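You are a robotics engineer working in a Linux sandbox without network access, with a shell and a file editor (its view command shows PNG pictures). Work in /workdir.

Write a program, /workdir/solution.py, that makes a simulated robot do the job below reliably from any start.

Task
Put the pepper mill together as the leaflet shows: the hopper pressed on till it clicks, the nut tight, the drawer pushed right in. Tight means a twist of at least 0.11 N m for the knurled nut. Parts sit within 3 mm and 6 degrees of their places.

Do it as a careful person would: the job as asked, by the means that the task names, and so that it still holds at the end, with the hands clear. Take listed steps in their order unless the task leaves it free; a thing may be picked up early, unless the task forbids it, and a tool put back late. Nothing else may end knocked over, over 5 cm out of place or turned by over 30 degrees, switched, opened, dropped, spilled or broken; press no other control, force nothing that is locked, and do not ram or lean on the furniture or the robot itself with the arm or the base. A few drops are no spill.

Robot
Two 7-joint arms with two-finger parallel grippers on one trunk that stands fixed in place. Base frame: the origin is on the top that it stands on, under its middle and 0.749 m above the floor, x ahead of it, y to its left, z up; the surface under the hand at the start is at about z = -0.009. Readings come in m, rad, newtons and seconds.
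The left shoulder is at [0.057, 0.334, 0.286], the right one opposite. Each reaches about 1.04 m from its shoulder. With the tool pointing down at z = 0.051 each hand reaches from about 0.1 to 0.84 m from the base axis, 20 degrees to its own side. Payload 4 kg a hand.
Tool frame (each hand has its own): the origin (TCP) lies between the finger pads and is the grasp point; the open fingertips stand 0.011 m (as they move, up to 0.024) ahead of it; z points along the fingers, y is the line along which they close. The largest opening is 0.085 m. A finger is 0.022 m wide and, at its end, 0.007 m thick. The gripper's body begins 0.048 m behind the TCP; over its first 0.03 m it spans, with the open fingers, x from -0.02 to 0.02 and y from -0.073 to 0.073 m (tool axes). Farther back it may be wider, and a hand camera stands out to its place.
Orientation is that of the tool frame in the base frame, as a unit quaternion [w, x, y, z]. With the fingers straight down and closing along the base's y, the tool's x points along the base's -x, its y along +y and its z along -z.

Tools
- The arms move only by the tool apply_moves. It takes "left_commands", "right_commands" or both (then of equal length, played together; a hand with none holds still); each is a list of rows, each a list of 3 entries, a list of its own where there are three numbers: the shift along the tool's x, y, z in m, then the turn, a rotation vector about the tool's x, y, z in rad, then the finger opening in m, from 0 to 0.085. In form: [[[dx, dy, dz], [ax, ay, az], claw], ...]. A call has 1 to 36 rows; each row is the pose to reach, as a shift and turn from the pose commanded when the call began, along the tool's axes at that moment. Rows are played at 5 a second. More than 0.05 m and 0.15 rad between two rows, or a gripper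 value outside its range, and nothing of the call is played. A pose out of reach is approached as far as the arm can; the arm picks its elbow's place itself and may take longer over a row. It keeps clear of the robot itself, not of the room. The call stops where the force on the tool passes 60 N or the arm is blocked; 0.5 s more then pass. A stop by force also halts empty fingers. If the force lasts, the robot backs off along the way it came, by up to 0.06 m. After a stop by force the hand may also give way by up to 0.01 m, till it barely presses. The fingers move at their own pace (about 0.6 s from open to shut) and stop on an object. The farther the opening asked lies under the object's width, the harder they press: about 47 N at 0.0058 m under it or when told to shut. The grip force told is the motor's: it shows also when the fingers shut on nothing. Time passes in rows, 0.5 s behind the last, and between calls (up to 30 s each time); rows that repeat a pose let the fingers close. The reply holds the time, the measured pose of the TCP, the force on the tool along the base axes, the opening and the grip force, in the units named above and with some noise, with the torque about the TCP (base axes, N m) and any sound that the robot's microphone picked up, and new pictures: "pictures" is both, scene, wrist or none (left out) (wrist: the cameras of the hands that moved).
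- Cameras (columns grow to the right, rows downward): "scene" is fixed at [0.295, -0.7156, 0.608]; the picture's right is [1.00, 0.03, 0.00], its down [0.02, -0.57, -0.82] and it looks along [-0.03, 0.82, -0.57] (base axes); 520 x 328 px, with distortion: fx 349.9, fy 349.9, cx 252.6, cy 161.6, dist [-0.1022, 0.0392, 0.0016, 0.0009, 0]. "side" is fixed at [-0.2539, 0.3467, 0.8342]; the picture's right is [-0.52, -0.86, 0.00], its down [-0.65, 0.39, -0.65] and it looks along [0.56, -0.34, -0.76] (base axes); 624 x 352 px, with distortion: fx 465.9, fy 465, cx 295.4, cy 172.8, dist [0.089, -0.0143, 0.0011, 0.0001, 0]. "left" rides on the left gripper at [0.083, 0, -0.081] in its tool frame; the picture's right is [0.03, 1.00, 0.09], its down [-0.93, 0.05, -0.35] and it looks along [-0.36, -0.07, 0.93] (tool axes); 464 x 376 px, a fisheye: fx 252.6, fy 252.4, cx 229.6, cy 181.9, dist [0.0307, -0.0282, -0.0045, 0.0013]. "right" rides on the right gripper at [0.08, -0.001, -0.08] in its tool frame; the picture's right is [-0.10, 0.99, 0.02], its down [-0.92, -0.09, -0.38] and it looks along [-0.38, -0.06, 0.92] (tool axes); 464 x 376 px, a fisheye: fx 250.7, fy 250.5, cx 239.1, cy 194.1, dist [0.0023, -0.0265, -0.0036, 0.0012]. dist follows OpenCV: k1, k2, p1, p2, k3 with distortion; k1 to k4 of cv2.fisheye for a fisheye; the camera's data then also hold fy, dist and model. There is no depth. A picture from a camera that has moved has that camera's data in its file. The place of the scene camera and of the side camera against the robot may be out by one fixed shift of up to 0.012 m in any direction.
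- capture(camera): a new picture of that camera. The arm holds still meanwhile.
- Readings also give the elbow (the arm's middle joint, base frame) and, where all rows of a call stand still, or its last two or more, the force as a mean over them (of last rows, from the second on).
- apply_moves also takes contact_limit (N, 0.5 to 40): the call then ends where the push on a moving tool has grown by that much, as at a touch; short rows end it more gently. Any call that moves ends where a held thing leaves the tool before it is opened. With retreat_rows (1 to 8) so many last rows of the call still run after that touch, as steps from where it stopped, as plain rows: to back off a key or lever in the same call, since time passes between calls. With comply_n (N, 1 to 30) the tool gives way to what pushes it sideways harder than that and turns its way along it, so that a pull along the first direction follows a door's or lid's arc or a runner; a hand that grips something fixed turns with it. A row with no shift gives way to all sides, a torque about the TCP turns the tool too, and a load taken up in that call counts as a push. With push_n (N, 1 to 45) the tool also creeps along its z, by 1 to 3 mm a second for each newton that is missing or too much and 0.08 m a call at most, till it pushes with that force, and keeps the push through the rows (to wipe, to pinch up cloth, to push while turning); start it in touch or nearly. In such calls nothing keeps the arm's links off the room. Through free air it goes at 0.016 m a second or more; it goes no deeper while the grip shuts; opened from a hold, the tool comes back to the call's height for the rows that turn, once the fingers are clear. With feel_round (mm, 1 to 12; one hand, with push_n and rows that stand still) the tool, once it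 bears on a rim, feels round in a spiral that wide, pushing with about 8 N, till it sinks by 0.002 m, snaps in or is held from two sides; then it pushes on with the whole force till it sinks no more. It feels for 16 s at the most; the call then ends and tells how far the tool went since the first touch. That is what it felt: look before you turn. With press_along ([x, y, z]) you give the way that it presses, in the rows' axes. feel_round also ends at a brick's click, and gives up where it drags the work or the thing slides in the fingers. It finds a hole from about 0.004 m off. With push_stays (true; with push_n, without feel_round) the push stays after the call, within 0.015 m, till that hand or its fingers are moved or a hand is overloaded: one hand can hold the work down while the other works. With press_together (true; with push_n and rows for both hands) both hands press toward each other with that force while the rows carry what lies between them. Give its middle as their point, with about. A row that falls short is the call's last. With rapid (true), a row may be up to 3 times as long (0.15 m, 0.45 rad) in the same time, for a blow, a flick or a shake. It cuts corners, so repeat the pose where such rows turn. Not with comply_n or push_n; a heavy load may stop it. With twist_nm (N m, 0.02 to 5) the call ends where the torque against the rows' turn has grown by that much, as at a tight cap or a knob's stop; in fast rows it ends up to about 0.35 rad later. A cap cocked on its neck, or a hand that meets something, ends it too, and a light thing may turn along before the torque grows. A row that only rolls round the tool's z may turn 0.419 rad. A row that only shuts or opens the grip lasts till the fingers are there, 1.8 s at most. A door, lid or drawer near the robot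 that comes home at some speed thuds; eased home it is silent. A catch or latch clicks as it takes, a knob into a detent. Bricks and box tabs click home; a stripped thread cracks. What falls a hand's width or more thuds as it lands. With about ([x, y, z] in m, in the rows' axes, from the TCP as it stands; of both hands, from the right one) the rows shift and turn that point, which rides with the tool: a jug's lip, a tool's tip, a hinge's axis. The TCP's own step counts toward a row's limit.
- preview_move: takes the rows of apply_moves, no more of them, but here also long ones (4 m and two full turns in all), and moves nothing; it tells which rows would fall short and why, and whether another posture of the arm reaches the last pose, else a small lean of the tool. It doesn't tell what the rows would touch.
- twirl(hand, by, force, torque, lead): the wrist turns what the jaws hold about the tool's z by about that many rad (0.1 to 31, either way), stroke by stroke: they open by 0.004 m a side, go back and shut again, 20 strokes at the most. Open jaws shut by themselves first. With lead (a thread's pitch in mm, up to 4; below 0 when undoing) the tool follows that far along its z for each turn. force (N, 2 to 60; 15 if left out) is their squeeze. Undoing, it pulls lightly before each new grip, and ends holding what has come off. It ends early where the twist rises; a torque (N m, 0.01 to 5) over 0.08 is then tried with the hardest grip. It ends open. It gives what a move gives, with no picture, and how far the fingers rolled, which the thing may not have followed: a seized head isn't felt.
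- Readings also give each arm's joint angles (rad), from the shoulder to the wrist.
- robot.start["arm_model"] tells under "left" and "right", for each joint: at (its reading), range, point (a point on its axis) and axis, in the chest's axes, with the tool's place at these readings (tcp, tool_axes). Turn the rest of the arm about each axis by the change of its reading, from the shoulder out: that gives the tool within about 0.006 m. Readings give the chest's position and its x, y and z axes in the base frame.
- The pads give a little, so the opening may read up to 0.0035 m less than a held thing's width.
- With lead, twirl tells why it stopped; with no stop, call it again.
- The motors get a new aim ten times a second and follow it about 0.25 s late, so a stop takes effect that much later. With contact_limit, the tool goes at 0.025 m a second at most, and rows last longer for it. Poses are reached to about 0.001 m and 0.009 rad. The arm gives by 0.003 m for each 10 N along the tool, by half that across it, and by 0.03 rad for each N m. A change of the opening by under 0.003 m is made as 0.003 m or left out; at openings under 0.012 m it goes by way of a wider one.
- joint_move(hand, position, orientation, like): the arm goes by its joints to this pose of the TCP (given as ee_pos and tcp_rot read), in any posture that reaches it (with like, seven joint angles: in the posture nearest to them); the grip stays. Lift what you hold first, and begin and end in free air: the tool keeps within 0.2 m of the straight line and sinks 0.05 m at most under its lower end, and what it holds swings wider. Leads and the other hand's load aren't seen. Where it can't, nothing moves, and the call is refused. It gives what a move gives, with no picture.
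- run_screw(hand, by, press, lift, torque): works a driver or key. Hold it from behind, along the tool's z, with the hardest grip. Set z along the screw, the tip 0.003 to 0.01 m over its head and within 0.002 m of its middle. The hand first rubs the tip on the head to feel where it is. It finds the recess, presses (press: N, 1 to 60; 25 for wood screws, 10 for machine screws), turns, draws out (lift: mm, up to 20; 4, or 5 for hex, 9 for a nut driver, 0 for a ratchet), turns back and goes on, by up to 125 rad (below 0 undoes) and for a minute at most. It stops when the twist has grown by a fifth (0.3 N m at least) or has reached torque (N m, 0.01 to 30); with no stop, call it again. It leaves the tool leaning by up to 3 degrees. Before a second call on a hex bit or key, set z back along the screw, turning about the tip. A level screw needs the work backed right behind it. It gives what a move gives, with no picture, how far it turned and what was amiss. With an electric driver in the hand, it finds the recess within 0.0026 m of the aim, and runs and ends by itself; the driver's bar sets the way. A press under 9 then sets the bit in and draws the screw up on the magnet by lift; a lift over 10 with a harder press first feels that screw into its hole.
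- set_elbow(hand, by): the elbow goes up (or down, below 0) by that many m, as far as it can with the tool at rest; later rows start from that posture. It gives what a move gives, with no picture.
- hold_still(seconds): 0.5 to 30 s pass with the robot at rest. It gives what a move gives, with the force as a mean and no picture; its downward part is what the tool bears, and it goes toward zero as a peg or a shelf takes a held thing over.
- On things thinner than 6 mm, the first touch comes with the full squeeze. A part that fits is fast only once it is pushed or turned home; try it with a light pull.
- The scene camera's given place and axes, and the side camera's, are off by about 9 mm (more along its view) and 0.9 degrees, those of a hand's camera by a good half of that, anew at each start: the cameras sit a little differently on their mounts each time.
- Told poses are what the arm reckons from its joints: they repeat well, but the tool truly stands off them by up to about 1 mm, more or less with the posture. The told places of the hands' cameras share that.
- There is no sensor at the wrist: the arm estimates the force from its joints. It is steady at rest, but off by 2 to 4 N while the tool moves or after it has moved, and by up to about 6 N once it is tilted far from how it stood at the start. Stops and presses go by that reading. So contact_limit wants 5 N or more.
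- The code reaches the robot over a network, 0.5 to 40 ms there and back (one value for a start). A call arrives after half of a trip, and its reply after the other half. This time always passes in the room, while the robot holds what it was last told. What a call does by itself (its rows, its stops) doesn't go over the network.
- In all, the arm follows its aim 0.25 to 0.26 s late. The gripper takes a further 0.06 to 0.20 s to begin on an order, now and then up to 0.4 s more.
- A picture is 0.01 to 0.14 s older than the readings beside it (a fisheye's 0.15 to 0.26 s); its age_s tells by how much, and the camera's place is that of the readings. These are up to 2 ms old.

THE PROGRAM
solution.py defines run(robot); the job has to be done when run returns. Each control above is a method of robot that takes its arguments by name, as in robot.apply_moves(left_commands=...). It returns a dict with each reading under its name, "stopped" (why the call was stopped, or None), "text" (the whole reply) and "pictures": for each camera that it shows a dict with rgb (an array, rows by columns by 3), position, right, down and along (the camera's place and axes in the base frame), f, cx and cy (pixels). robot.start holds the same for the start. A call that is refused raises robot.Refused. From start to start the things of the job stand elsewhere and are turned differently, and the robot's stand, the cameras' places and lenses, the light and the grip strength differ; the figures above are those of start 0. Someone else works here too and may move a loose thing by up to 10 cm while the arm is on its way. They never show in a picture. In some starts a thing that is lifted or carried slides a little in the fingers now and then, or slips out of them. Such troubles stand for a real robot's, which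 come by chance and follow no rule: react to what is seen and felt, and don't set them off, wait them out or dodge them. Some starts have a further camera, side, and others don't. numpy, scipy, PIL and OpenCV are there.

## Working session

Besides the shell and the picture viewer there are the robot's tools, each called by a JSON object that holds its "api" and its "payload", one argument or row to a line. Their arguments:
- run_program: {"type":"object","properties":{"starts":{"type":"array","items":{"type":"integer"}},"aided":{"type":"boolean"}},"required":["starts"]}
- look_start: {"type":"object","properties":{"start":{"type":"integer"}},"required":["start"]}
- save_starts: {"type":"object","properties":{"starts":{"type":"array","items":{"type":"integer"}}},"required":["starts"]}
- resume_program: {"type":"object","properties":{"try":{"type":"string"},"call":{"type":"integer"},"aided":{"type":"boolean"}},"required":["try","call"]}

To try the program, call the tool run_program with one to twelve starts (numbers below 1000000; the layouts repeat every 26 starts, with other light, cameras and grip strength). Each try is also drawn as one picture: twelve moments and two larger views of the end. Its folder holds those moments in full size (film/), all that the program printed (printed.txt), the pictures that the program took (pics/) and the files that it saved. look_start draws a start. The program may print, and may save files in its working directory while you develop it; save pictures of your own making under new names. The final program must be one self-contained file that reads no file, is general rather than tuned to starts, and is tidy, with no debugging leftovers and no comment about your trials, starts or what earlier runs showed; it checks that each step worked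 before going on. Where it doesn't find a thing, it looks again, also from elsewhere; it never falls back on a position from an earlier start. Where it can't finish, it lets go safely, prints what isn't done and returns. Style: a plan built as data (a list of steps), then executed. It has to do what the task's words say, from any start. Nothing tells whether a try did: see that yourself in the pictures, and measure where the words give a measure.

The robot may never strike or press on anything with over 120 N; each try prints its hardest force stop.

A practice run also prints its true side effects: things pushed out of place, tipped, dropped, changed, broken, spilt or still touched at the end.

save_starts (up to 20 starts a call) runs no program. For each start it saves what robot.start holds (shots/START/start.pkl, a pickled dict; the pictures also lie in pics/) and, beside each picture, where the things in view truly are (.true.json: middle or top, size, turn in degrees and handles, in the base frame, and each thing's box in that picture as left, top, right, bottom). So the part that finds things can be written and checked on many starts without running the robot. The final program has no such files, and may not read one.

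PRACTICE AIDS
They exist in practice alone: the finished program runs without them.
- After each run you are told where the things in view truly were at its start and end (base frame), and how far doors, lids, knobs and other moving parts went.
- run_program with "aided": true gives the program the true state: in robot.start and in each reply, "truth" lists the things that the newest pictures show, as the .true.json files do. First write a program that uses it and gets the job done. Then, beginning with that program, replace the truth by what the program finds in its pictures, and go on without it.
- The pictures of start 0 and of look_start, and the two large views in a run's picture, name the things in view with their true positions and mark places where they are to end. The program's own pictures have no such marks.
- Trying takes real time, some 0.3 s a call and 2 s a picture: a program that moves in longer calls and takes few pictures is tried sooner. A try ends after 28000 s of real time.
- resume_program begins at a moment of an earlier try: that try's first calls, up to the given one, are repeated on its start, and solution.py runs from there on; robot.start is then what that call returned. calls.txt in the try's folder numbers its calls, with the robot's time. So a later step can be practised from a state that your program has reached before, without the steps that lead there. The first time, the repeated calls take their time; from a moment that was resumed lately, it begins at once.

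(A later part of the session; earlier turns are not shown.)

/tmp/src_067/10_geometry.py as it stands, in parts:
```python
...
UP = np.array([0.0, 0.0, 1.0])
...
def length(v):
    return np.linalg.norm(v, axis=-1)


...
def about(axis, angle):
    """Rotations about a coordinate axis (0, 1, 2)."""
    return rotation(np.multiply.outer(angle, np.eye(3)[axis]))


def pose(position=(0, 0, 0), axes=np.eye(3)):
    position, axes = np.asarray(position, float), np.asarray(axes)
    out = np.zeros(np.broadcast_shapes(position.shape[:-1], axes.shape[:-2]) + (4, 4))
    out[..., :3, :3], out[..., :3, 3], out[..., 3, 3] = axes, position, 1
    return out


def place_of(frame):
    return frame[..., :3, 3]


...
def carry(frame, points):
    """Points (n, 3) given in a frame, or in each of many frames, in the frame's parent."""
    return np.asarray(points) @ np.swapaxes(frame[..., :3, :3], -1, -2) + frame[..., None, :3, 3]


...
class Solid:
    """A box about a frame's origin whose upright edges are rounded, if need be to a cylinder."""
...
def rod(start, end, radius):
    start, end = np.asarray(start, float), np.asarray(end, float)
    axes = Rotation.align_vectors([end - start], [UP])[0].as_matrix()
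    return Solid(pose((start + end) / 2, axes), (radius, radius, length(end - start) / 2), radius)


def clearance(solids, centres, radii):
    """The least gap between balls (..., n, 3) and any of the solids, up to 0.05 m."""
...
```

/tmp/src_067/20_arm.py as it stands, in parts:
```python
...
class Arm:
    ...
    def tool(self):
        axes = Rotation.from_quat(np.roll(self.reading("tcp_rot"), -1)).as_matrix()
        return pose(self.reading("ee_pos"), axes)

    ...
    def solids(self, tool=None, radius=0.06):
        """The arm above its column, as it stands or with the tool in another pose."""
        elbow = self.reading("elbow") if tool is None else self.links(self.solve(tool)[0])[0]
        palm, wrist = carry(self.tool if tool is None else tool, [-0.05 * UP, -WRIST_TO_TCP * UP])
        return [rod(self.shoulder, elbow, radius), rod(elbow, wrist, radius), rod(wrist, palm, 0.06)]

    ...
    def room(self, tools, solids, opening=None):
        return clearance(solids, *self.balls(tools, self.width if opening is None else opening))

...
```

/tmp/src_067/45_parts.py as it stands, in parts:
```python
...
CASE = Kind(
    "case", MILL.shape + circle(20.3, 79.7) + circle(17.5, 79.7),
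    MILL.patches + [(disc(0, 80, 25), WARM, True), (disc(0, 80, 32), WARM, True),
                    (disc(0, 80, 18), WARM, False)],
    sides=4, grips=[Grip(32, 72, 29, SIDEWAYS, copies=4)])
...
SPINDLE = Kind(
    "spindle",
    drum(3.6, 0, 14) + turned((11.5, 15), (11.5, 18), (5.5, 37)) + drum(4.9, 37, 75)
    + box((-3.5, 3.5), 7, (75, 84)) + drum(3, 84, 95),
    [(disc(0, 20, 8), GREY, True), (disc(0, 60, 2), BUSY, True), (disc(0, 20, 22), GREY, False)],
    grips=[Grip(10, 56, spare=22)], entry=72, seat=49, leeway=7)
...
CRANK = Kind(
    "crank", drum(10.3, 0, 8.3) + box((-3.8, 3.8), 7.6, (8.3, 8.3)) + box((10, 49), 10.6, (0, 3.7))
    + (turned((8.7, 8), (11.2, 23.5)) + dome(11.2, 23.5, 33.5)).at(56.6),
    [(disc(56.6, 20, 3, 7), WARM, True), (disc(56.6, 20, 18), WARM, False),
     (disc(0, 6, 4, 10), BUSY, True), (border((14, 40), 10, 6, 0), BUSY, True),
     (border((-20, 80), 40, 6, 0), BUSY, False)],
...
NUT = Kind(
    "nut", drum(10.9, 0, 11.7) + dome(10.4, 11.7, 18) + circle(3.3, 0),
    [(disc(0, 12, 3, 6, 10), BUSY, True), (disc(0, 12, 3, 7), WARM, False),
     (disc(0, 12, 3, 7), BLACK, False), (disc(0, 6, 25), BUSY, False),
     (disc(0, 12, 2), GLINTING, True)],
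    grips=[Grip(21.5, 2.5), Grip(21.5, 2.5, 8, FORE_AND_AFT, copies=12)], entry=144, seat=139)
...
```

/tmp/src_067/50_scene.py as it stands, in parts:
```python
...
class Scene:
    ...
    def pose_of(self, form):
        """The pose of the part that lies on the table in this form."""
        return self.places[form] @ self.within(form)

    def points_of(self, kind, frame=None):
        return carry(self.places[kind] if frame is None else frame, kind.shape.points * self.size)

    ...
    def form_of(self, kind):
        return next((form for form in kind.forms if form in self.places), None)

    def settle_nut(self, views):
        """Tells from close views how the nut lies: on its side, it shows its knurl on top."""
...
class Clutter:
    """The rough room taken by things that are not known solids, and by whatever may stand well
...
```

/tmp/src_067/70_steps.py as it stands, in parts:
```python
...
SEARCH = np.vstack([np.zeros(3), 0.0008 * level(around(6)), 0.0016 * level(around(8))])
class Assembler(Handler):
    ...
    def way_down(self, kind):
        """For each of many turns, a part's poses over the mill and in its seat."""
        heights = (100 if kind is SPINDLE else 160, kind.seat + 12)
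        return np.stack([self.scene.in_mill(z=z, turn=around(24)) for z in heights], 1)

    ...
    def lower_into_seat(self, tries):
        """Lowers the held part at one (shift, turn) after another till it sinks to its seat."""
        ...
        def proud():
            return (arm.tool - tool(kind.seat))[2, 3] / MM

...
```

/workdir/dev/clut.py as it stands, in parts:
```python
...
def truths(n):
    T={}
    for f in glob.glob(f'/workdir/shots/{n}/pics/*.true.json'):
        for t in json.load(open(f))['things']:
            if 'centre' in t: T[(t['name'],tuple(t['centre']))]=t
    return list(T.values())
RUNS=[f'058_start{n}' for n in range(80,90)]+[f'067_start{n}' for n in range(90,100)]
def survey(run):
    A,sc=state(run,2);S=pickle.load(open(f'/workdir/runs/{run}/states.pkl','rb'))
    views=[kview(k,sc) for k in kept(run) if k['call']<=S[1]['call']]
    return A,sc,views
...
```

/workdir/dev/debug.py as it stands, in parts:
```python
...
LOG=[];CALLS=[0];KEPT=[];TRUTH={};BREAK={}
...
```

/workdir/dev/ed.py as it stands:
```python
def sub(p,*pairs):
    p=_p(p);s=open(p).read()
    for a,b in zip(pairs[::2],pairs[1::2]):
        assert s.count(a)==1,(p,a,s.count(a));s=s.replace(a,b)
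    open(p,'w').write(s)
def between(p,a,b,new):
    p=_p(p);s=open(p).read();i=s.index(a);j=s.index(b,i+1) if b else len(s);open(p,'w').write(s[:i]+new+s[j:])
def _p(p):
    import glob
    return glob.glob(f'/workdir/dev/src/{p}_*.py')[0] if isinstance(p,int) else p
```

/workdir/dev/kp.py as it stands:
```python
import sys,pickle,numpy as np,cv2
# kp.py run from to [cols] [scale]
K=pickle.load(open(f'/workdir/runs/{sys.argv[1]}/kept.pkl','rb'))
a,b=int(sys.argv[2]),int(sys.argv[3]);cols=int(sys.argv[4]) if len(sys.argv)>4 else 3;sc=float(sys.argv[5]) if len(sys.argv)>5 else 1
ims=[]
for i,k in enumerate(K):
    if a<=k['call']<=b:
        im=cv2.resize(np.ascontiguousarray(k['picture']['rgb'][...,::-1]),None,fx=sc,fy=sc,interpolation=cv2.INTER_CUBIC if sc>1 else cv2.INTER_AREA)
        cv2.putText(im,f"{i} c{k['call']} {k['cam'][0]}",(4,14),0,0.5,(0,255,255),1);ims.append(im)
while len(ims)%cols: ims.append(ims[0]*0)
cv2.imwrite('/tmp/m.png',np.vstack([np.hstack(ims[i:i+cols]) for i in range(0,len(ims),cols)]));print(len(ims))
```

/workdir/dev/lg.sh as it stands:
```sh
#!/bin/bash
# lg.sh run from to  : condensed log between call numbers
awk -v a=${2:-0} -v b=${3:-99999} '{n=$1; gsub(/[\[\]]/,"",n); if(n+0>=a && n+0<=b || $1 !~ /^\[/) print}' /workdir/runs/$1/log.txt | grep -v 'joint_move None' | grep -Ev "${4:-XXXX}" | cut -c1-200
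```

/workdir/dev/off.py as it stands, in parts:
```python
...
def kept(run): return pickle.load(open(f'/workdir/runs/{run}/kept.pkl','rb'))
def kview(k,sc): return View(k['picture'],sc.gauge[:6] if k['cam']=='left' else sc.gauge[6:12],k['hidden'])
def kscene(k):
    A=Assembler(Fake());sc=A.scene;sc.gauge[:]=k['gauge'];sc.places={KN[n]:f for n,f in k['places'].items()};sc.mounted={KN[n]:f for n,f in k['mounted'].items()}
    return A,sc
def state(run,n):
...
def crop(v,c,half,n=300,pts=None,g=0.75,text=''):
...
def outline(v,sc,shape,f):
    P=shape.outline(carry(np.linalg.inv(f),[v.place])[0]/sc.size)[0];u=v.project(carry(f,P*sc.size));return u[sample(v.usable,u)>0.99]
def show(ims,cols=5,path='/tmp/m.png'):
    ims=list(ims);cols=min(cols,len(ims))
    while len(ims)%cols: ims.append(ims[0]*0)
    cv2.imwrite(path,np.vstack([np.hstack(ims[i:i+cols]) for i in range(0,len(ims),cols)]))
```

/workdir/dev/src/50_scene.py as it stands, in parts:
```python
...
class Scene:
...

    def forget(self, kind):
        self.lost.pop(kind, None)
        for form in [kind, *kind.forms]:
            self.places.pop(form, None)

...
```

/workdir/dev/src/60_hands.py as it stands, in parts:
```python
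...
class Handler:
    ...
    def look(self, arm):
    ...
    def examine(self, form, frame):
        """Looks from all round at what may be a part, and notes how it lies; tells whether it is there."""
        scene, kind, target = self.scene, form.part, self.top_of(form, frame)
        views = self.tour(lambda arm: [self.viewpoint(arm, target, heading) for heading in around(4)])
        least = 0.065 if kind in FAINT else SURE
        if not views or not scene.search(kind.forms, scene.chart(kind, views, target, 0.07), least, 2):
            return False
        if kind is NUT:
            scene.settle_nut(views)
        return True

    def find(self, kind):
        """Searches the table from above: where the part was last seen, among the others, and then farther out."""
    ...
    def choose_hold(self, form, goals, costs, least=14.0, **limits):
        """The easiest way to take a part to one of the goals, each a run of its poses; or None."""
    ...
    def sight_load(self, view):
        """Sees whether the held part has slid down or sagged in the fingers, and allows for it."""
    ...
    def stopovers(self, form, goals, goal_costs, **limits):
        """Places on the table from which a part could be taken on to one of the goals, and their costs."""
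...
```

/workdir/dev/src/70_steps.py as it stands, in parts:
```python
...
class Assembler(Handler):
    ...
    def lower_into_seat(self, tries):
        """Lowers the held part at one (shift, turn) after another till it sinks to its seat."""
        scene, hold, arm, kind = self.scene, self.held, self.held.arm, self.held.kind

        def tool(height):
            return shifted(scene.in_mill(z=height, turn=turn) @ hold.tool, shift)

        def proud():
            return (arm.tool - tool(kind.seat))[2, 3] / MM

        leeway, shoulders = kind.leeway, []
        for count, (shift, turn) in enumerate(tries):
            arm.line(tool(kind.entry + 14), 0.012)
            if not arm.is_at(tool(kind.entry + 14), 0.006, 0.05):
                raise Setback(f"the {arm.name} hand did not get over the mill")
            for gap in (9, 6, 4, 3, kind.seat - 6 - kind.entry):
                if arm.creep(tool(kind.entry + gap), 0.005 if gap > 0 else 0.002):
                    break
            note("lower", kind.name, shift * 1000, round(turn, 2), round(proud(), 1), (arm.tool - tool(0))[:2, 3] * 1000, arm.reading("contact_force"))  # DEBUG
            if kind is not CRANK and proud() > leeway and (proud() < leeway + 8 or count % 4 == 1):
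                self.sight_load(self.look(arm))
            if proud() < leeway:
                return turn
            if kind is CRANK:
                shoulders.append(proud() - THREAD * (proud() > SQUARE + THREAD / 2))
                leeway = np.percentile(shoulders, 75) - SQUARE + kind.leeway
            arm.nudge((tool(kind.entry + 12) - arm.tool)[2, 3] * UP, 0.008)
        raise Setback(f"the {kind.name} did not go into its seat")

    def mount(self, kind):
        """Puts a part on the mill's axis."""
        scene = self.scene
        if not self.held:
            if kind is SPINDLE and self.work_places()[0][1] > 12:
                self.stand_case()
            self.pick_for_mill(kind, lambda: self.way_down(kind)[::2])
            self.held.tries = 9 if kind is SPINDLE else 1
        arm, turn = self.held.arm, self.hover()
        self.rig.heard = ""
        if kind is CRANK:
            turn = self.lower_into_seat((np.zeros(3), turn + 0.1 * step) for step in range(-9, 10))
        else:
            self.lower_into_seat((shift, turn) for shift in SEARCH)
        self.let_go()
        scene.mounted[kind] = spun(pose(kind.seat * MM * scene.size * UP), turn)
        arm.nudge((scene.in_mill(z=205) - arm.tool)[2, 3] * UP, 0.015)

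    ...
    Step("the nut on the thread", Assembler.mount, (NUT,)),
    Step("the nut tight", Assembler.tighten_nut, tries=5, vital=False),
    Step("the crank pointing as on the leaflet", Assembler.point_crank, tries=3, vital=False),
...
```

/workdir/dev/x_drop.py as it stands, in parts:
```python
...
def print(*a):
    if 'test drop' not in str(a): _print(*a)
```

```bash
cd /workdir && cat > /tmp/a.py <<'E'
exec(open('/workdir/dev/clut.py').read())
run='067_start99'
A0,sc0,views=survey(run);C=Clutter(views,sc0.table,sc0.solids())
A,sc=state(run,9);sc.clutter=C;sc.places[CRANK]=kept(run)[74]['places']['crank']
lim=dict(grips=CRANK.grips[:1],leans=[0.0]);g=(A.way_down(CRANK)[::2],0.0)
A.choose_hold(CRANK,*g,**lim);h=A.choose_hold(CRANK,*A.stopovers(CRANK,*g,**lim),least=33);print(LOG[-2:])
print(h.arm.room(sc.pose_of(CRANK)@h.tool,[rod((0.372,-0.419,-0.01),(0.372,-0.419,0.064),0.022)],0.04))
for run in RUNS:
    A,sc=state(run,4);n=int(run[-2:])
    t=[t for t in truths(n) if t['name']=='pepper mill leaflet'][0]
    F=pose(t['centre'],about(2,np.radians(t['yaw'])))
    b=min(sc.boards,key=lambda b:length(place_of(b.frame)-t['centre']))
    c=carry(F,np.array([[1,1,-1],[1,-1,-1],[-1,-1,-1],[-1,1,-1]])*np.array(t['size'])/2)
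    l=carry(np.linalg.inv(b.frame),c);l=l[np.argsort(-l[:,2])[:2]]
    print(n,t['size'],'side pad',(b.half[0]-abs(l[:,0]))*1000,'front pad',(b.half[2]-l[:,2])*1000)
A,sc=state('067_start98',13);b=min(sc.boards,key=lambda b:length(place_of(b.frame-sc.places[NUT])))
print(carry(np.linalg.inv(b.frame),[place_of(sc.places[NUT])])*1000,np.array(b.half)*1000)
E
python /tmp/a.py 2>&1 | cut -c1-230; dev/lg.sh 067_start98 500 2000 'track|search|settle' | grep -A60 "the nut on" | head -80
```

```text
['[0] hold crank None 14.0', "[0] hold crank ('right', 0.0, 22, 0.0) 3.27"]
0.015759079417357557
80 [0.41, 0.188, 0.259] side pad [23.88 29.27] front pad [5.19 9.96]
81 [0.44, 0.202, 0.278] side pad [18.63  7.45] front pad [ 6.1  10.72]
82 [0.449, 0.206, 0.284] side pad [ 5.51 11.71] front pad [5.63 8.34]
83 [0.433, 0.198, 0.273] side pad [ 6.63 15.19] front pad [2.93 6.41]
84 [0.404, 0.185, 0.255] side pad [46.09 28.97] front pad [4.89 6.93]
85 [0.4, 0.183, 0.253] side pad [31.81 40.97] front pad [4.9 6.3]
86 [0.4, 0.183, 0.252] side pad [39.8  39.02] front pad [-0.5   2.66]
87 [0.447, 0.205, 0.282] side pad [ 15.54 -11.49] front pad [9.07 9.31]
88 [0.438, 0.201, 0.277] side pad [-5.02 58.72] front pad [6.66 8.81]
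89 [0.432, 0.198, 0.273] side pad [59.69  0.87] front pad [9.08 9.69]
90 [0.415, 0.19, 0.262] side pad [24.93 23.82] front pad [5.3  6.41]
91 [0.431, 0.197, 0.272] side pad [14.74  8.49] front pad [2.69 3.44]
92 [0.396, 0.182, 0.25] side pad [39.56 41.32] front pad [5.66 7.38]
93 [0.396, 0.181, 0.25] side pad [42.04 39.12] front pad [4.84 5.89]
94 [0.453, 0.208, 0.286] side pad [-12.43  15.18] front pad [7.5  7.57]
95 [0.413, 0.189, 0.261] side pad [21.25 26.39] front pad [3.95 6.23]
96 [0.414, 0.19, 0.261] side pad [13.61 32.91] front pad [2.77 5.8 ]
97 [0.404, 0.185, 0.255] side pad [28.55 25.58] front pad [5.38 6.56]
98 [0.452, 0.207, 0.285] side pad [-2.45  7.12] front pad [ 8.49 11.22]
99 [0.447, 0.205, 0.282] side pad [17.55  2.97] front pad [4.96 9.17]
[[ 208.71 -172.99   55.18]] [228.33 184.92  54.  ]
[508] == the nut on the thread 762.5 508
[508] hold nut ('right', 0.0, 21.5, 0.0) 0.0
[516]   stripes 0.0018
[516] hold nut ('right', 0.0, 21.5, 0.0) 0.0
[526] grip nut 19.5 20.5 [-0.26 -0.15  0.52]
[537] grip nut 19.1 20.5 [0.06 0.04 0.22]
[538] bias [-0.37  0.    0.  ]
[539] hover 0.0 0.0 12 0
[544] load nut 0.2 -0.0 0.22 0.2
[552] load nut 1.6 -0.0 0.72 0.72
[558] lower nut [0. 0. 0.] 0.0 2.6 [0.9  0.56] [-0.6 -2.1  1.8]
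[560] == the nut tight 830.6 560
[570] crank [0.37, 0.37, 0.37, 0.37, 0.16, 0.16] [-69.87  10.14]
[570] post 0.20082639189450494 [[-0.5, -0.86, -0.07], [0.32, 0.09, 0.13]] (array([ 0.06,  1.12,  0.  ,  1.91, -0.99,  1.56, -0.09]), 0.43769368824813903)
[594]   > twirl the grip shut on nothing []  898.7
[594] twirl the grip shut on nothing 0.017 [-0.5 -0.3  2.4] [ 0. -0.] 
[617] touch 151.5 -7.357169603883551 None [ 0.7 -2.5  0.9]
[618] !! the nut did not come down tight
[618] == the nut tight 936.8 618
[652]   stripes 0.0256
[652] hold nut ('left', 0.65, 21.5, 0.0) 5.21
[663] hold nut None 14.0
[663] hold nut ('right', 0.0, 18, 1.5) 1.56
[679] hold nut ('right', 0.0, 18, 1.5) 1.69
[690] grip nut 16.8 17.1 [ 0.07 -0.24 -0.29]
[691] bias [1.5  0.31 0.  ]
[728]   stripes 0.0071
[728] hold nut ('right', 0.8, 21.5, 0.0) 0.01
[740] hold nut ('right', 0.8, 21.5, 0.0) 0.01
[751] table felt 0.2661609258601365
[756] grip nut 20.3 20.5 [ 0.19 -0.38 -0.1 ]
[757] bias [0.53 0.34 0.55]
[800]   stripes 0.0019
[800] hold nut ('right', 0.0, 21.5, 0.0) 0.0
[817]   stripes 0.0025
[817] hold nut ('right', 0.0, 21.5, 0.0) 0.0
[829] grip nut 20.3 20.5 [0.16 0.3  0.14]
[843] grip nut 20.3 20.5 [ 0.01 -0.48  0.64]
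[844] bias [-0.58  0.62 -0.01]
[845] hover 0.0 0.0 12 0
[847]   > apply_moves stopped in row 8 (right hand): the held thing left the tool; the commanded pose is now the measured one [] thud [ 0.35 -0.04  0.2 ] 1271.5
[847] !! the part slipped out of the right hand
[847] == the nut tight 1271.5 847
[880]   stripes 0.0037
[880] hold nut None 14.0
[880] hold nut None 24
[893]   stripes 0.003
[893] shove nut 50.0 None None
[893] !! there is no room to move the nut
[893] == the nut tight 1337.0 893
[893] hold nut None 14.0
[893] hold nut None 24
[902]   stripes 0.0026
[902] shove nut 50.0 None None
[902] !! there is no room to move the nut
[902] == the nut tight 1349.4 902
[902] hold nut None 14.0
[902] hold nut None 24
[916]   stripes 0.0033
[916] shove nut 50.0 None None
[916] !! there is no room to move the nut
```

```bash
cd /workdir && for r in runs/05[378]_* runs/067_*; do echo -n "${r#runs/}: "; grep -E "grip nut|load nut|lower nut" $r/log.txt | awk '/grip/{g=g" "sprintf("%.1f",$4-$5)} /load/{l=l" "$4} /lower/{n=split($0,a,"]");split(a[3],b," ");printf "[g%s | l%s | low %s] ", g,l,b[2];g="";l=""} END{print ""}'; done | cut -c1-220; python dev/kp.py 067_start98 515 552 3 1.0
```

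```text
053_start64: [g -1.0 -1.0 | l 0.3 0.1 | low 1.5] 
053_start65: [g -0.1 -0.1 | l -0.0 -0.4 | low 0.2] 
053_start66: [g -0.6 -0.1 -0.1 | l 0.6 0.0 | low 1.5] 
053_start67: [g -0.7 -0.7 | l 0.1 0.2 | low 1.2] 
053_start68: [g -0.2 -0.2 | l 0.7 0.5 | low 1.0] 
053_start69: 
053_start70: [g -0.4 -0.1 -0.1 | l 1.0 0.7 | low 0.3] 
053_start71: [g -0.2 -0.2 | l 0.1 0.8 | low 2.4] 
057_start72: [g -0.2 -0.2 | l 0.3 -0.4 | low 1.3] 
057_start73: [g -0.6 -0.6 | l 0.8 1.8 | low 4.8] [g | l 1.2 | low 4.8] [g | l 1.6 | low 4.7] [g | l 1.6 | low 4.6] [g | l 1.4 | low 4.7] [g | l 1.4 | low 4.6] [g | l 1.6 | low 4.5] [g | l 1.6 | low 4.3] [g | l 1.9 | low 
057_start74: [g -1.2 -1.2 | l -0.5 -0.1 | low 1.5] 
057_start75: [g -0.1 -0.1 | l -0.1 -0.4 | low 0.3] 
057_start76: [g -0.4 -0.4 | l 0.4 2.8 | low 1.0] [g -0.4 -0.4 -0.4 -0.4 | l 0.3 -0.1 | low 4.9] [g | l 0.2 | low 4.9] [g | l -0.0 | low 5.0] [g | l -0.1 | low 5.0] [g | l -0.7 | low 0.5] 
057_start77: [g -0.6 -0.6 | l 0.7 0.2 | low 2.2] 
057_start78: [g -0.6 | l -0.1 -0.3 | low -0.6] 
057_start79: [g 0.1 0.1 | l 0.3 -0.2 | low 5.5] [g | l 0.2 | low 5.2] [g | l -0.1 | low 5.4] [g | l 0.3 | low 5.3] [g | l 0.1 | low 5.5] [g | l -0.0 | low 0.6] 
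058_start80: [g -0.4 -0.4 | l 0.1 -0.5 | low 0.2] 
058_start81: [g -0.6 -0.6 -0.6 | l -0.0 0.6 | low 1.4] 
058_start82: [g -0.2 -0.2 | l 0.3 0.2 | low 4.8] [g | l 0.6 | low 4.6] [g | l 0.9 | low 4.6] [g | l 0.6 | low 4.7] [g | l 0.8 | low 1.3] 
058_start83: [g -0.8 -0.8 | l 0.1 -0.2 | low 0.1] 
058_start84: [g -0.5 -0.5 | l 0.6 0.5 | low 1.4] 
058_start85: [g -0.7 -0.3 | l 2.0 1.2 | low 1.1] 
058_start86: [g -0.9 -0.5 -0.2 -0.2 | l 1.6 1.6 | low 0.6] 
058_start87: [g -0.6 -0.3 | l 0.4 0.4 | low 2.2] 
058_start88: [g 0.1 -0.3 | l 0.1 0.3 | low 3.9] [g | l 0.5 | low 0.8] 
058_start89: [g -0.3 -0.3 | l 0.8 0.8 | low 1.5] 
067_start90: [g -0.3 -0.3 | l 0.4 -0.2 | low 0.3] 
067_start91: [g -0.4 -0.4 | l 0.4 1.1 | low -0.0] 
067_start92: [g -0.1 -0.1 -0.1 | l -0.6 -0.6 | low 1.1] 
067_start93: [g -0.5 -0.2 | l -0.4 -1.1 | low 1.7] 
067_start94: [g -0.8 -0.8 | l 1.0 0.4 | low 1.4] 
067_start95: [g -1.1 -0.5 -0.5 | l 0.8 0.5 | low 4.9] [g | l 0.9 | low 5.3] [g | l 0.6 | low 5.1] [g | l 0.8 | low 5.2] [g | l 0.9 | low 4.9] [g | l 0.8 | low 1.5] 
067_start96: [g -0.1 -0.4 -0.4 | l -0.1 -0.7 | low 0.1] 
067_start97: [g -0.7 -0.7 | l 0.2 0.4 | low 2.8] 
067_start98: [g -1.0 -1.4 | l 0.2 1.6 | low 2.6] 
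067_start99: [g -0.7 -0.7 | l -0.6 -1.0 | low 0.2] 
6
```

View /tmp/m.png

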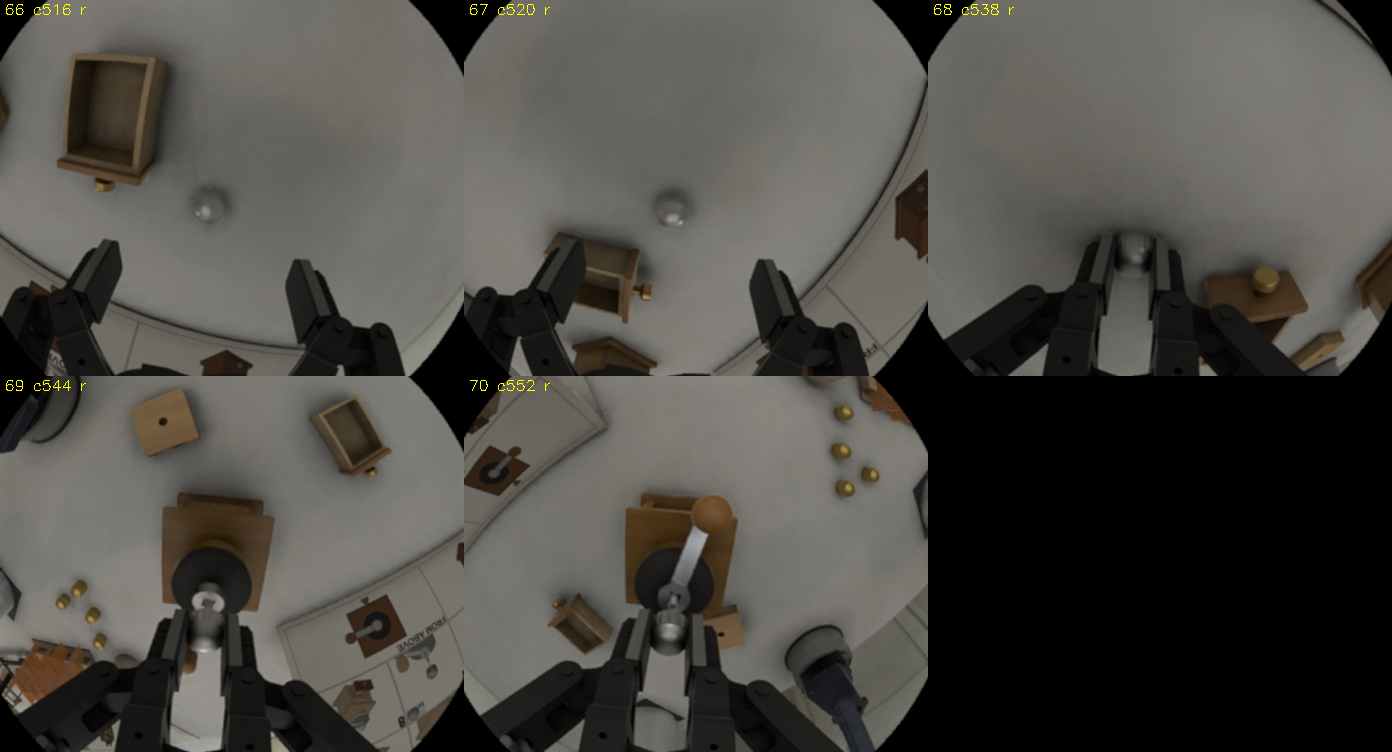

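```bash
cd /workdir && cat > /tmp/a.py <<'E'
exec(open('/workdir/dev/off.py').read())
ims=[]
for run in ('067_start98','057_start76','057_start73','058_start85','067_start97','053_start71'):
    ks=[k for k in kept(run) if k['held'] and k['held'][0]=='nut']
    ks=[k for k in ks if k['tool'][2,3]>0.12][:2]
    for k in ks:
        A,sc=kscene(k);v=kview(k,sc);f=k['tool']@np.linalg.inv(k['held'][1])
        ims.append(crop(v,place_of(f)+0.009*UP,0.022,300,[(outline(v,sc,NUT.shape,f)[::2],(0,255,0))],text=f"{run} c{k['call']}"))
show(ims,4)
E
python /tmp/a.py 2>&1 | cut -c1-230; grep -E "lower nut|!!|twirl" runs/057_start73/log.txt | cut -c1-120
```

```text
[576] lower nut [0. 0. 0.] 0.0 4.8 [ 1.06 -0.67] [-0.9 -0.1  2. ]
[584] lower nut [0.8 0.  0. ] 0.0 4.8 [ 0.26 -0.07] [-1.7 -3.   2.7]
[592] lower nut [0.4  0.69 0.  ] 0.0 4.7 [ 0.16 -0.07] [-0.6  0.8  2.6]
[600] lower nut [-0.4   0.69  0.  ] 0.0 4.6 [0.56 0.43] [-0.9 -0.7  1.8]
[608] lower nut [-0.8  0.   0. ] 0.0 4.7 [ 0.16 -0.37] [-1.9 -0.4  2.1]
[616] lower nut [-0.4  -0.69  0.  ] 0.0 4.6 [ 0.96 -0.28] [-1.1 -0.4  0.7]
[624] lower nut [ 0.4  -0.69  0.  ] 0.0 4.5 [0.56 0.02] [-0.9 -1.2  0.7]
[632] lower nut [1.6 0.  0. ] 0.0 4.3 [ 0.26 -0.07] [-0.5 -1.1  2.6]
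[640] lower nut [1.13 1.13 0.  ] 0.0 4.3 [ 0.43 -0.3 ] [-1.7 -1.4  2.5]
[648] lower nut [0.  1.6 0. ] 0.0 4.4 [ 0.96 -0.17] [ 0.3 -0.4  1.8]
[656] lower nut [-1.13  1.13  0.  ] 0.0 4.4 [ 0.69 -0.4 ] [-0.8 -0.6  1.1]
[664] lower nut [-1.6  0.   0. ] 0.0 4.3 [ 1.36 -0.27] [-0.1 -0.8  0.8]
[672] lower nut [-1.13 -1.13  0.  ] 0.0 4.3 [ 0.59 -0.74] [-0.8 -0.7  1.3]
[680] lower nut [-0.  -1.6  0. ] 0.0 4.3 [0.86 0.43] [ 0.5 -0.1  2.7]
[688] lower nut [ 1.13 -1.13  0.  ] 0.0 3.8 [ 0.73 -0.74] [-0.8 -0.1  3.1]
[690] !! the nut did not go into its seat
[709] lower nut [0. 0. 0.] 0.0 -0.6 [0.35 0.2 ] [ 0.1 -0.3 -0.3]
[749] twirl None 12.008 [-1.3 -0.9 -0.8] [0.   0.01] 
[762] twirl None 12.008 [-0.1  0.5 -1.6] [0.   0.01] 
[775] twirl None 12.008 [-0.3  1.  -3. ] [ 0. -0.] 
[788]   > twirl the twist at the wrist rose to the torque asked for []  1214.8
[788] twirl the twist at the wrist rose to the torque asked for 1.99 [ 1.4 -1.4 -0.2] [0. 0.] 
[799]   > twirl the twist at the wrist rose to the torque asked for []  1236.7
[799] twirl the twist at the wrist rose to the torque asked for 0.209 [ 0.6 -0.1 -0.4] [0. 0.] 
```

View /tmp/m.png

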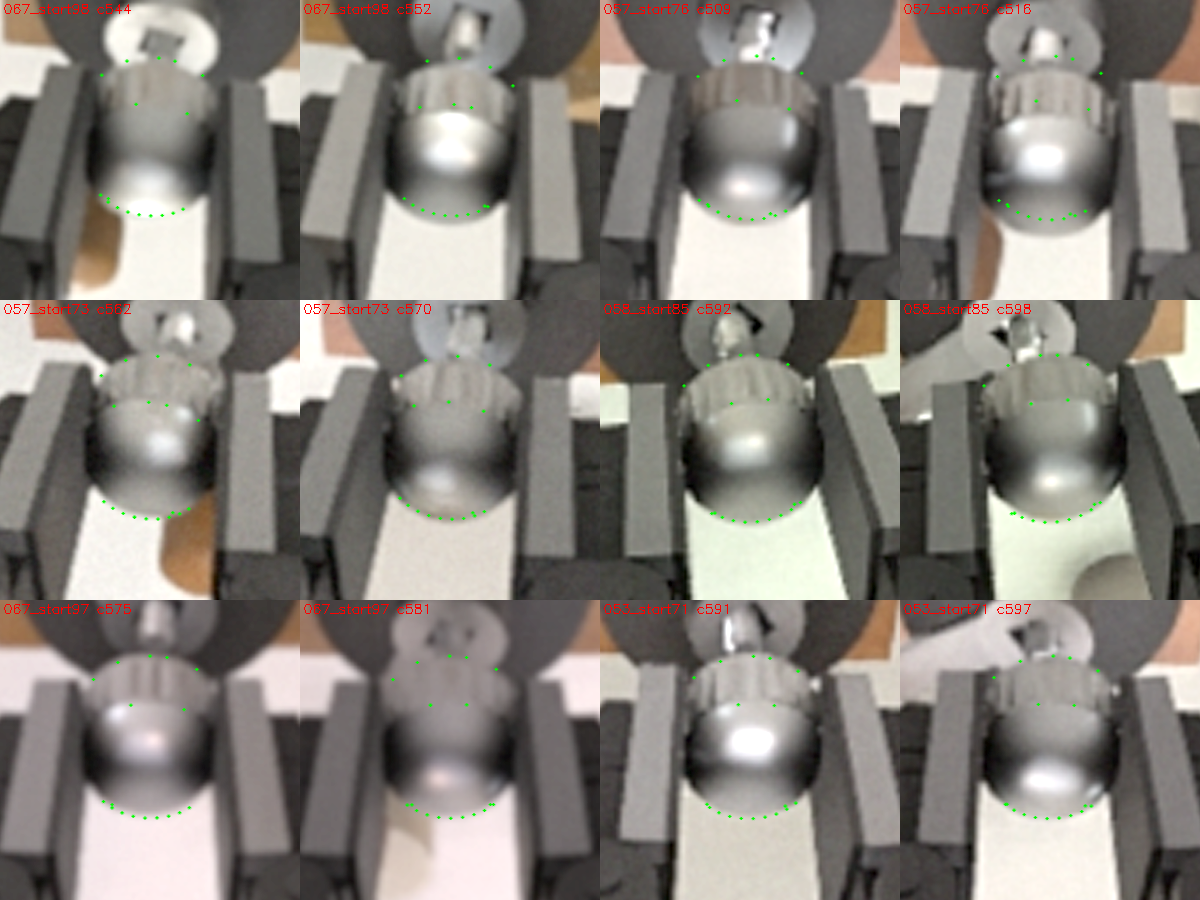

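```bash
cd /workdir && python - <<'E'
exec(open('dev/ed.py').read())
sub(70,'''            if kind is not CRANK and proud() > leeway and (proud() < leeway + 8 or count % 4 == 1):
                self.sight_load(self.look(arm))
''','''            if kind is NUT and not count:
                leeway = proud() - 2
            if kind not in (CRANK, NUT) and proud() > leeway and (proud() < leeway + 8 or count % 4 == 1):
                self.sight_load(self.look(arm))
''','''        else:
            self.lower_into_seat((shift, turn) for shift in SEARCH)
''','''        elif kind is NUT:  # its rim is set on the spindle's tip first, to feel how high that is
            self.lower_into_seat((shift, turn) for shift in [0.006 * arm.tool[:3, 1], *SEARCH])
        else:
            self.lower_into_seat((shift, turn) for shift in SEARCH)
''','Assembler.tighten_nut, tries=5,','Assembler.tighten_nut, tries=9,')
sub(50,'''    def forget(self, kind):
''','''    def set_back_boards(self, form):
        """Takes in that a leaflet begins no nearer than a part that lies against it."""
        points = self.points_of(form)
        for index, board in enumerate(self.boards):
            depth = board.half[2] + 0.001 - carry(np.linalg.inv(board.frame), points)[:, 2].min()
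            if clearance([board], points, 0) < 0 and depth < 0.018:
                self.boards[index] = Solid(board.frame @ pose(-depth * UP), board.half)

    def forget(self, kind):
''')
sub(60,'''            scene.settle_nut(views)
        return True
''','''            scene.settle_nut(views)
        scene.set_back_boards(scene.form_of(kind))
        return True
''')
E
cat > /tmp/a.py <<'E'
exec(open('/workdir/dev/clut.py').read())
A,sc=state('067_start98',13);sc.set_back_boards(NUT)
lim=dict(grips=NUT.grips[:1],leans=[0.0]);g=(A.way_down(NUT)[::2],0.0)
A.choose_hold(NUT,*g,**lim);h=A.choose_hold(NUT,*A.stopovers(NUT,*g,**lim),least=33);print(LOG[-2:])
E
python /tmp/a.py; grep -A12 "== the crank pointing" runs/067_start96/log.txt | cut -c1-200; sed -n '/== the drawer in its/,$p' runs/067_start96/log.txt | cut -c1-160
```

```text
['[0] hold nut None 14.0', "[0] hold nut ('right', 0.0, 21.5, 0.0) 3.13"]
[811] == the crank pointing as on the leaflet 1300.8 811
[821] track case 1 0.45 [3.06 2.12]
[821] crank [0.21, 0.21, 0.12, 0.11, 0.1, 0.1] [-57.38   4.68]
[841] track case 1 0.46 [-0.22 -0.16]
[841] crank [0.38, 0.38, 0.14, 0.12, 0.12, 0.12] [-178.12    3.23]
[841] == the drawer in its opening 1344.2 841
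[850] track case 1 0.49 [1.21 0.08]
[850] front 0.963899828371647
[850] hold drawer ('right', 0.8, 62.5, 0.0) 10.85
[868] track drawer 2 0.4 [ 1.07 -0.1 ]
[868] hold drawer ('right', 0.8, 62.5, 0.0) 11.08
[880] grip drawer 60.7 60.9 [ 0.17 -0.03 -0.17]
[881] bias [ 1.41 -0.23 -1.45]
[841] == the drawer in its opening 1344.2 841
[850] track case 1 0.49 [1.21 0.08]
[850] front 0.963899828371647
[850] hold drawer ('right', 0.8, 62.5, 0.0) 10.85
[868] track drawer 2 0.4 [ 1.07 -0.1 ]
[868] hold drawer ('right', 0.8, 62.5, 0.0) 11.08
[880] grip drawer 60.7 60.9 [ 0.17 -0.03 -0.17]
[881] bias [ 1.41 -0.23 -1.45]
[884]   > apply_moves None ['right hand out of reach, approached as far as the arm can']  [0.32 0.07 0.24] 1405.3
[886]   > set_elbow None ['right hand out of reach, approached as far as the arm can']  [0.32 0.07 0.24] 1406.2
[886]   refused right 0.064 [-0.19  0.04  0.5  -0.14 -0.27  0.13  0.2 ]
[888]   > set_elbow None ['right hand out of reach, approached as far as the arm can']  [0.32 0.07 0.24] 1407.0
[888]   refused right 0.064 [-0.19  0.04  0.5  -0.14 -0.27  0.13  0.2 ]
[890]   > set_elbow None ['right hand out of reach, approached as far as the arm can']  [0.32 0.07 0.24] 1407.8
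[890]   refused right 0.064 [-0.19  0.04  0.5  -0.14 -0.27  0.13  0.2 ]
[892] load drawer 0.2 -2.6 0.42 0.42
[892] still there 0.4023246254236435 [ 0.46  1.9  -0.  ]
[893]   > apply_moves None ['right hand out of reach, approached as far as the arm can']  [0.33 0.08 0.21] 1410.6
[894]   > apply_moves None ['right hand out of reach, approached as far as the arm can']  [0.33 0.08 0.21] 1411.3
[896]   > set_elbow None ['right hand out of reach, approached as far as the arm can']  [0.33 0.08 0.21] 1412.2
[896]   refused right 0.045 [-0.14 -0.01  0.46 -0.09 -0.31  0.13  0.14]
[898]   > set_elbow None ['right hand out of reach, approached as far as the arm can']  [0.33 0.08 0.21] 1413.0
[898]   refused right 0.045 [-0.14 -0.01  0.46 -0.09 -0.31  0.13  0.14]
[900]   > set_elbow None ['right hand out of reach, approached as far as the arm can']  [0.33 0.08 0.21] 1413.8
[900]   refused right 0.045 [-0.14 -0.01  0.46 -0.09 -0.31  0.13  0.14]
[902] load drawer 0.6 -1.5 0.54 0.54
[907] floor -0.4809639671510566 False
[915] == the drawer right in 1432.2 915
[916]   > apply_moves None ['right hand out of reach, approached as far as the arm can']  1434.0
[917]   > apply_moves None ['right hand out of reach, approached as far as the arm can']  1434.8
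[917]   stray right 0.235 [0.54 0.39 0.46 0.   0.2  0.19 0.18] [0.16 0.03 0.47]
[928] track case 1 0.54 [-0.47 -1.31]
[928] drawer 25 [0.48, 0.48, 0.48, 0.2] [35.12 -0.47 10.  ] 1.2388623082653558
[938] pushed False [ 0.1  3.  -4.3] 
[951] track case 1 0.59 [-0.08 -6.09]
[951] drawer 0 [0.35, 0.34, 0.21, 0.21] [ 6.39 -0.85 10.  ] -0.20483540774167827
[951] == the hands clear 1494.8 951
[955] cpu 87.029927508
```

```bash
cd /workdir && sed -n '/== the hopper on the case/,/== the lid/p' runs/067_start93/log.txt | grep -v "track\|search" | cut -c1-150 | awk '/lower hopper/{n++; if(n%15>3||n%15==0) next} /load hopper/{m++; if(n%15>2) next} {print}' | head -90
```

```text
[307] == the hopper on the case 478.3 307
[307] hold hopper None 14.0
[307] hold hopper ('right', 0.45, 56.5, 0.0) 2.8
[322] hold hopper ('right', 0.45, 56.5, 0.0) 2.8
[331] grip hopper 54.3 55.1 [-0.6   0.4   0.38]
[332] bias [0.08 0.45 0.04]
[336]   > joint_move stopped (right hand): the held thing left the tool; the commanded pose is now the measured one []  [0.37 0.27 0.08] 524.3
[336] !! the part slipped out of the right hand
[336] == the hopper on the case 524.3 336
[374] hold hopper ('right', 0.0, 56.5, 0.0) 0.03
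[384] hold hopper ('right', 0.0, 56.5, 0.0) 0.02
[406] grip hopper 54.8 55.1 [-0.1  -0.08 -0.21]
[407] bias [-0.46  0.37 -0.  ]
[408] hover 0.0 0.0 13 1
[413] load hopper 0.7 -0.0 0.56 0.56
[421] load hopper 0.1 -0.0 0.56 0.56
[426] lower hopper [0. 0. 0.] 0.26 38.0 [-0.34 -0.11] [-0.9  1.5  1.2]
[432] lower hopper [0.8 0.  0. ] 0.26 37.9 [0.76 0.59] [-0.4 -0.7  2.2]
[433] load hopper 0.1 -0.0 0.6 0.6
[439] lower hopper [0.4  0.69 0.  ] 0.26 38.1 [0.66 0.4 ] [-2.9  0.2  3.6]
[518] !! the hopper did not go into its seat
[518] == the hopper on the case 732.4 518
[518] hover 0.0 0.0 13 1
[524] load hopper 0.7 -0.0 0.57 0.57
[530] load hopper 0.1 0.0 0.58 0.58
[536] lower hopper [0. 0. 0.] 0.26 37.7 [2.13 2.51] [-0.8  0.7  1.2]
[541] lower hopper [0.8 0.  0. ] 0.26 37.9 [0.73 0.61] [-0.6  1.1  1.7]
[542] load hopper 0.2 0.0 0.6 0.6
[548] lower hopper [0.4  0.69 0.  ] 0.26 38.0 [1.03 0.31] [ 0.2 -0.4  1.3]
[628] !! the hopper did not go into its seat
[628] == the hopper on the case 830.8 628
[636] hold hopper ('right', 0.0, 56.5, 0.0) 0.0
[645] hold hopper ('right', 0.0, 56.5, 0.0) 0.0
[656] grip hopper 54.3 55.1 [-0.19  0.97  0.89]
[657] bias [ 0.21  0.26 -0.  ]
[658] hover 0.0 0.0 13 1
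[663] load hopper 0.6 -0.0 0.54 0.54
[669] load hopper -0.4 -0.0 0.51 0.51
[674] lower hopper [0. 0. 0.] 0.26 38.1 [-0.09  1.29] [-1.7 -0.9  1.3]
[680] lower hopper [0.8 0.  0. ] 0.26 37.9 [0.61 0.69] [0.6 0.8 1.7]
[681] load hopper 0.2 -0.0 0.57 0.57
[688] lower hopper [0.4  0.69 0.  ] 0.26 37.6 [2.21 2.3 ] [-0.5  1.3  2.2]
[770] !! the hopper did not go into its seat
[770] == the hopper on the case 969.4 770
[770] hover 0.0 0.0 13 1
[776] load hopper -0.0 -0.0 0.53 0.53
[782] load hopper 0.3 -0.0 0.59 0.59
[788] lower hopper [0. 0. 0.] 0.26 37.9 [2.01 2.34] [-0.9 -0.1  2.4]
[793] lower hopper [0.8 0.  0. ] 0.26 38.0 [0.61 0.24] [-0.6  0.8  2.8]
[794] load hopper 0.0 -0.0 0.58 0.58
[800] lower hopper [0.4  0.69 0.  ] 0.26 38.1 [0.31 1.75] [ 0.4 -1.3  0.7]
[882] !! the hopper did not go into its seat
[882] == the hopper on the case 1070.7 882
[890] hold hopper ('right', 0.0, 56.5, 0.0) 0.0
[899] hold hopper ('right', 0.0, 56.5, 0.0) 0.0
[910] grip hopper 53.7 55.2 [-0.45  0.07  0.6 ]
[911] bias [-0.22  0.11  0.  ]
[912] hover 0.0 0.0 13 1
[917] load hopper 0.2 -0.0 0.49 0.49
[923] load hopper -5.4 -0.0 0.59 0.59
[927] lower hopper [0. 0. 0.] 0.26 38.7 [ 0.   -0.23] [-0.8  1.1 -0.7]
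[933] lower hopper [0.8 0.  0. ] 0.26 38.6 [1.   1.57] [ 0.  -1.3  0.3]
[934] load hopper 0.2 -0.0 0.59 0.59
[940] lower hopper [0.4  0.69 0.  ] 0.26 38.7 [1.5  1.48] [-0.9  0.4  0.2]
[1011] !! the hopper did not go into its seat
[1011] == the hopper on the case 1201.4 1011
[1011] hover 0.0 0.0 13 1
[1017] load hopper 0.4 -0.0 0.53 0.53
[1022] load hopper 0.3 -0.0 0.58 0.58
[1027] lower hopper [0. 0. 0.] 0.26 38.5 [0.51 0.69] [ 0.1 -0.9  0.1]
[1034] lower hopper [0.8 0.  0. ] 0.26 38.4 [2.71 2.29] [0.1 1.  2.6]
[1035] load hopper 0.0 -0.0 0.58 0.58
[1041] lower hopper [0.4  0.69 0.  ] 0.26 38.4 [1.11 0.9 ] [0.9 0.2 1.5]
[1112] !! the hopper did not go into its seat
[1112] == the hopper on the case 1293.1 1112
[1120] hold hopper ('right', 0.0, 56.5, 0.0) 0.0
[1129] hold hopper ('right', 0.0, 56.5, 0.0) 0.0
[1140] grip hopper 55.1 55.2 [-0.13 -0.23  0.5 ]
[1141] bias [-0.15  0.38 -0.  ]
[1142] hover 0.0 0.0 13 1
[1147] load hopper 0.1 -0.0 0.54 0.54
[1155] load hopper -0.4 -0.0 0.52 0.52
[1161] lower hopper [0. 0. 0.] 0.26 37.8 [1.64 2.35] [-0.1  0.   1.5]
[1168] lower hopper [0.8 0.  0. ] 0.26 37.8 [1.04 0.95] [-1.  -0.1  0.5]
[1169] load hopper 0.2 -0.0 0.59 0.59
[1176] lower hopper [0.4  0.69 0.  ] 0.26 37.7 [1.74 1.56] [-1.7 -1.3  1.8]
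[1199] == the hopper clicked home 1392.4 1199
[1219] touch 113 1.5774742934007158 stopped in row 13 (right hand): the force on the tool changed by as much as was asked; the commanded pose now lies
[1220]   > apply_moves None [] snap 1423.5
[1220] press 15 snap 129.3 44.0
```

```bash
cd /workdir && for r in runs/05[378]_* runs/067_*; do echo -n "${r#runs/0??_start}:"; for p in spindle "burr ring" hopper lid crank; do echo -n " $(grep -c "lower $p" $r/log.txt)"; done; echo -n " | "; done; echo; dev/lg.sh 067_start93 1160 1199 load | cut -c1-100; grep -E "lower (spindle|burr|lid|crank|nut)|track case" runs/067_start93/log.txt | cut -c1-100 | head -20; cat > /tmp/a.py <<'E'
exec(open('/workdir/dev/off.py').read())
ims=[]
for run in ('067_start93','067_start94'):
    K=kept(run)
    ks=[k for k in K if 'burr ring' in k['mounted'] and 'hopper' not in k['mounted'] and length((k['tool']-k['places']['case'])[:2,3])<0.25]
    if run[-1]=='3': ks=[k for k in ks if k['call']<434][-8:]
    else: ks=ks[-4:]
    for k in ks:
        A,sc=kscene(k);v=kview(k,sc);f=sc.places[CASE]
        ims.append(crop(v,place_of(f)+0.11*UP,0.06,330,[(outline(v,sc,SPINDLE.shape,f@sc.mounted[SPINDLE])[::2],(0,255,0)),(outline(v,sc,CASE.shape,f)[::2],(0,255,255))],text=f"{run} c{k['call']}"))
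show(ims,4)
E
python /tmp/a.py 2>&1 | cut -c1-230
```

```text
64: 1 1 1 1 3 | 65: 1 1 1 1 6 | 66: 1 1 1 1 11 | 67: 1 1 1 1 3 | 68: 1 1 1 1 8 | 69: 0 0 0 0 0 | 70: 1 1 1 1 6 | 71: 1 1 1 1 11 | 72: 1 1 1 1 2 | 73: 1 1 1 1 11 | 74: 1 1 1 1 5 | 75: 1 1 1 1 1 | 76: 1 1 1 1 15 | 77: 1 1 1 1 12 | 78: 1 1 1 1 4 | 79: 1 1 1 1 1 | 80: 1 1 1 1 12 | 81: 1 1 1 1 1 | 82: 1 1 1 1 4 | 83: 1 1 1 1 5 | 84: 1 1 1 1 1 | 85: 1 1 1 1 11 | 86: 1 1 1 1 1 | 87: 1 1 1 1 4 | 88: 1 1 1 1 1 | 89: 1 1 1 1 3 | 90: 1 1 1 1 11 | 91: 1 1 1 1 6 | 92: 1 1 1 1 11 | 93: 1 1 96 1 5 | 94: 1 1 1 1 8 | 95: 1 1 1 1 1 | 96: 1 1 1 1 11 | 97: 1 1 1 1 16 | 98: 1 1 1 1 7 | 99: 1 1 2 1 1 | 
[1161] lower hopper [0. 0. 0.] 0.26 37.8 [1.64 2.35] [-0.1  0.   1.5]
[1168] lower hopper [0.8 0.  0. ] 0.26 37.8 [1.04 0.95] [-1.  -0.1  0.5]
[1176] lower hopper [0.4  0.69 0.  ] 0.26 37.7 [1.74 1.56] [-1.7 -1.3  1.8]
[1183] lower hopper [-0.4   0.69  0.  ] 0.26 37.8 [1.74 1.76] [-1.4 -1.2  3.6]
[1190] lower hopper [-0.8  0.   0. ] 0.26 32.3 [-0.26 -0.35] [1.6 0.6 2.1]
[1197] lower hopper [-0.4  -0.69  0.  ] 0.26 1.3 [ 0.34 -0.55] [ 0.5 -0.1  1.4]
[1199] == the hopper clicked home 1392.4 1199
[141] track case 1 0.71 [1.4  0.54]
[251] track case 1 0.57 [0.51 0.35]
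[257] lower spindle [0. 0. 0.] 0.79 -0.3 [0.41 0.41] [-0.6 -0.4  2.9]
[299] track case 1 0.58 [-0.27  0.61]
[305] lower burr ring [0. 0. 0.] 0.0 0.3 [ 0.42 -0.67] [-1.2 -0.9  1.4]
[421] track case 1 0.51 [ 0.14 -0.7 ]
[530] track case 1 0.5 [-0.33  0.41]
[669] track case 1 0.47 [ 0.17 -1.23]
[782] track case 1 0.5 [-0.87  0.49]
[923] track case 1 0.49 [0.43 0.42]
[1022] track case 1 0.49 [-0.44 -0.87]
[1155] track case 1 0.5 [-1.11  0.34]
[1211] track case 1 0.55 [-0.73 -2.03]
[1257] track case 1 0.55 [1.   2.33]
[1263] lower lid [0. 0. 0.] 0.0 0.5 [ 0.02 -0.04] [-1.  -1.  -0.3]
[1308] track case 1 0.47 [-0.59 -2.05]
[1314] lower crank [0. 0. 0.] 3.29 7.3 [0.31 0.54] [-0.5  0.4  3.2]
[1321] lower crank [0. 0. 0.] 3.39 7.0 [-0.15  0.55] [-0.9  0.7  1.9]
[1328] lower crank [0. 0. 0.] 3.49 6.6 [ 0.18 -0.04] [0.1 0.5 0.6]
[1335] lower crank [0. 0. 0.] 3.59 6.5 [-0.19 -0.53] [-2.3 -2.   3.6]
```

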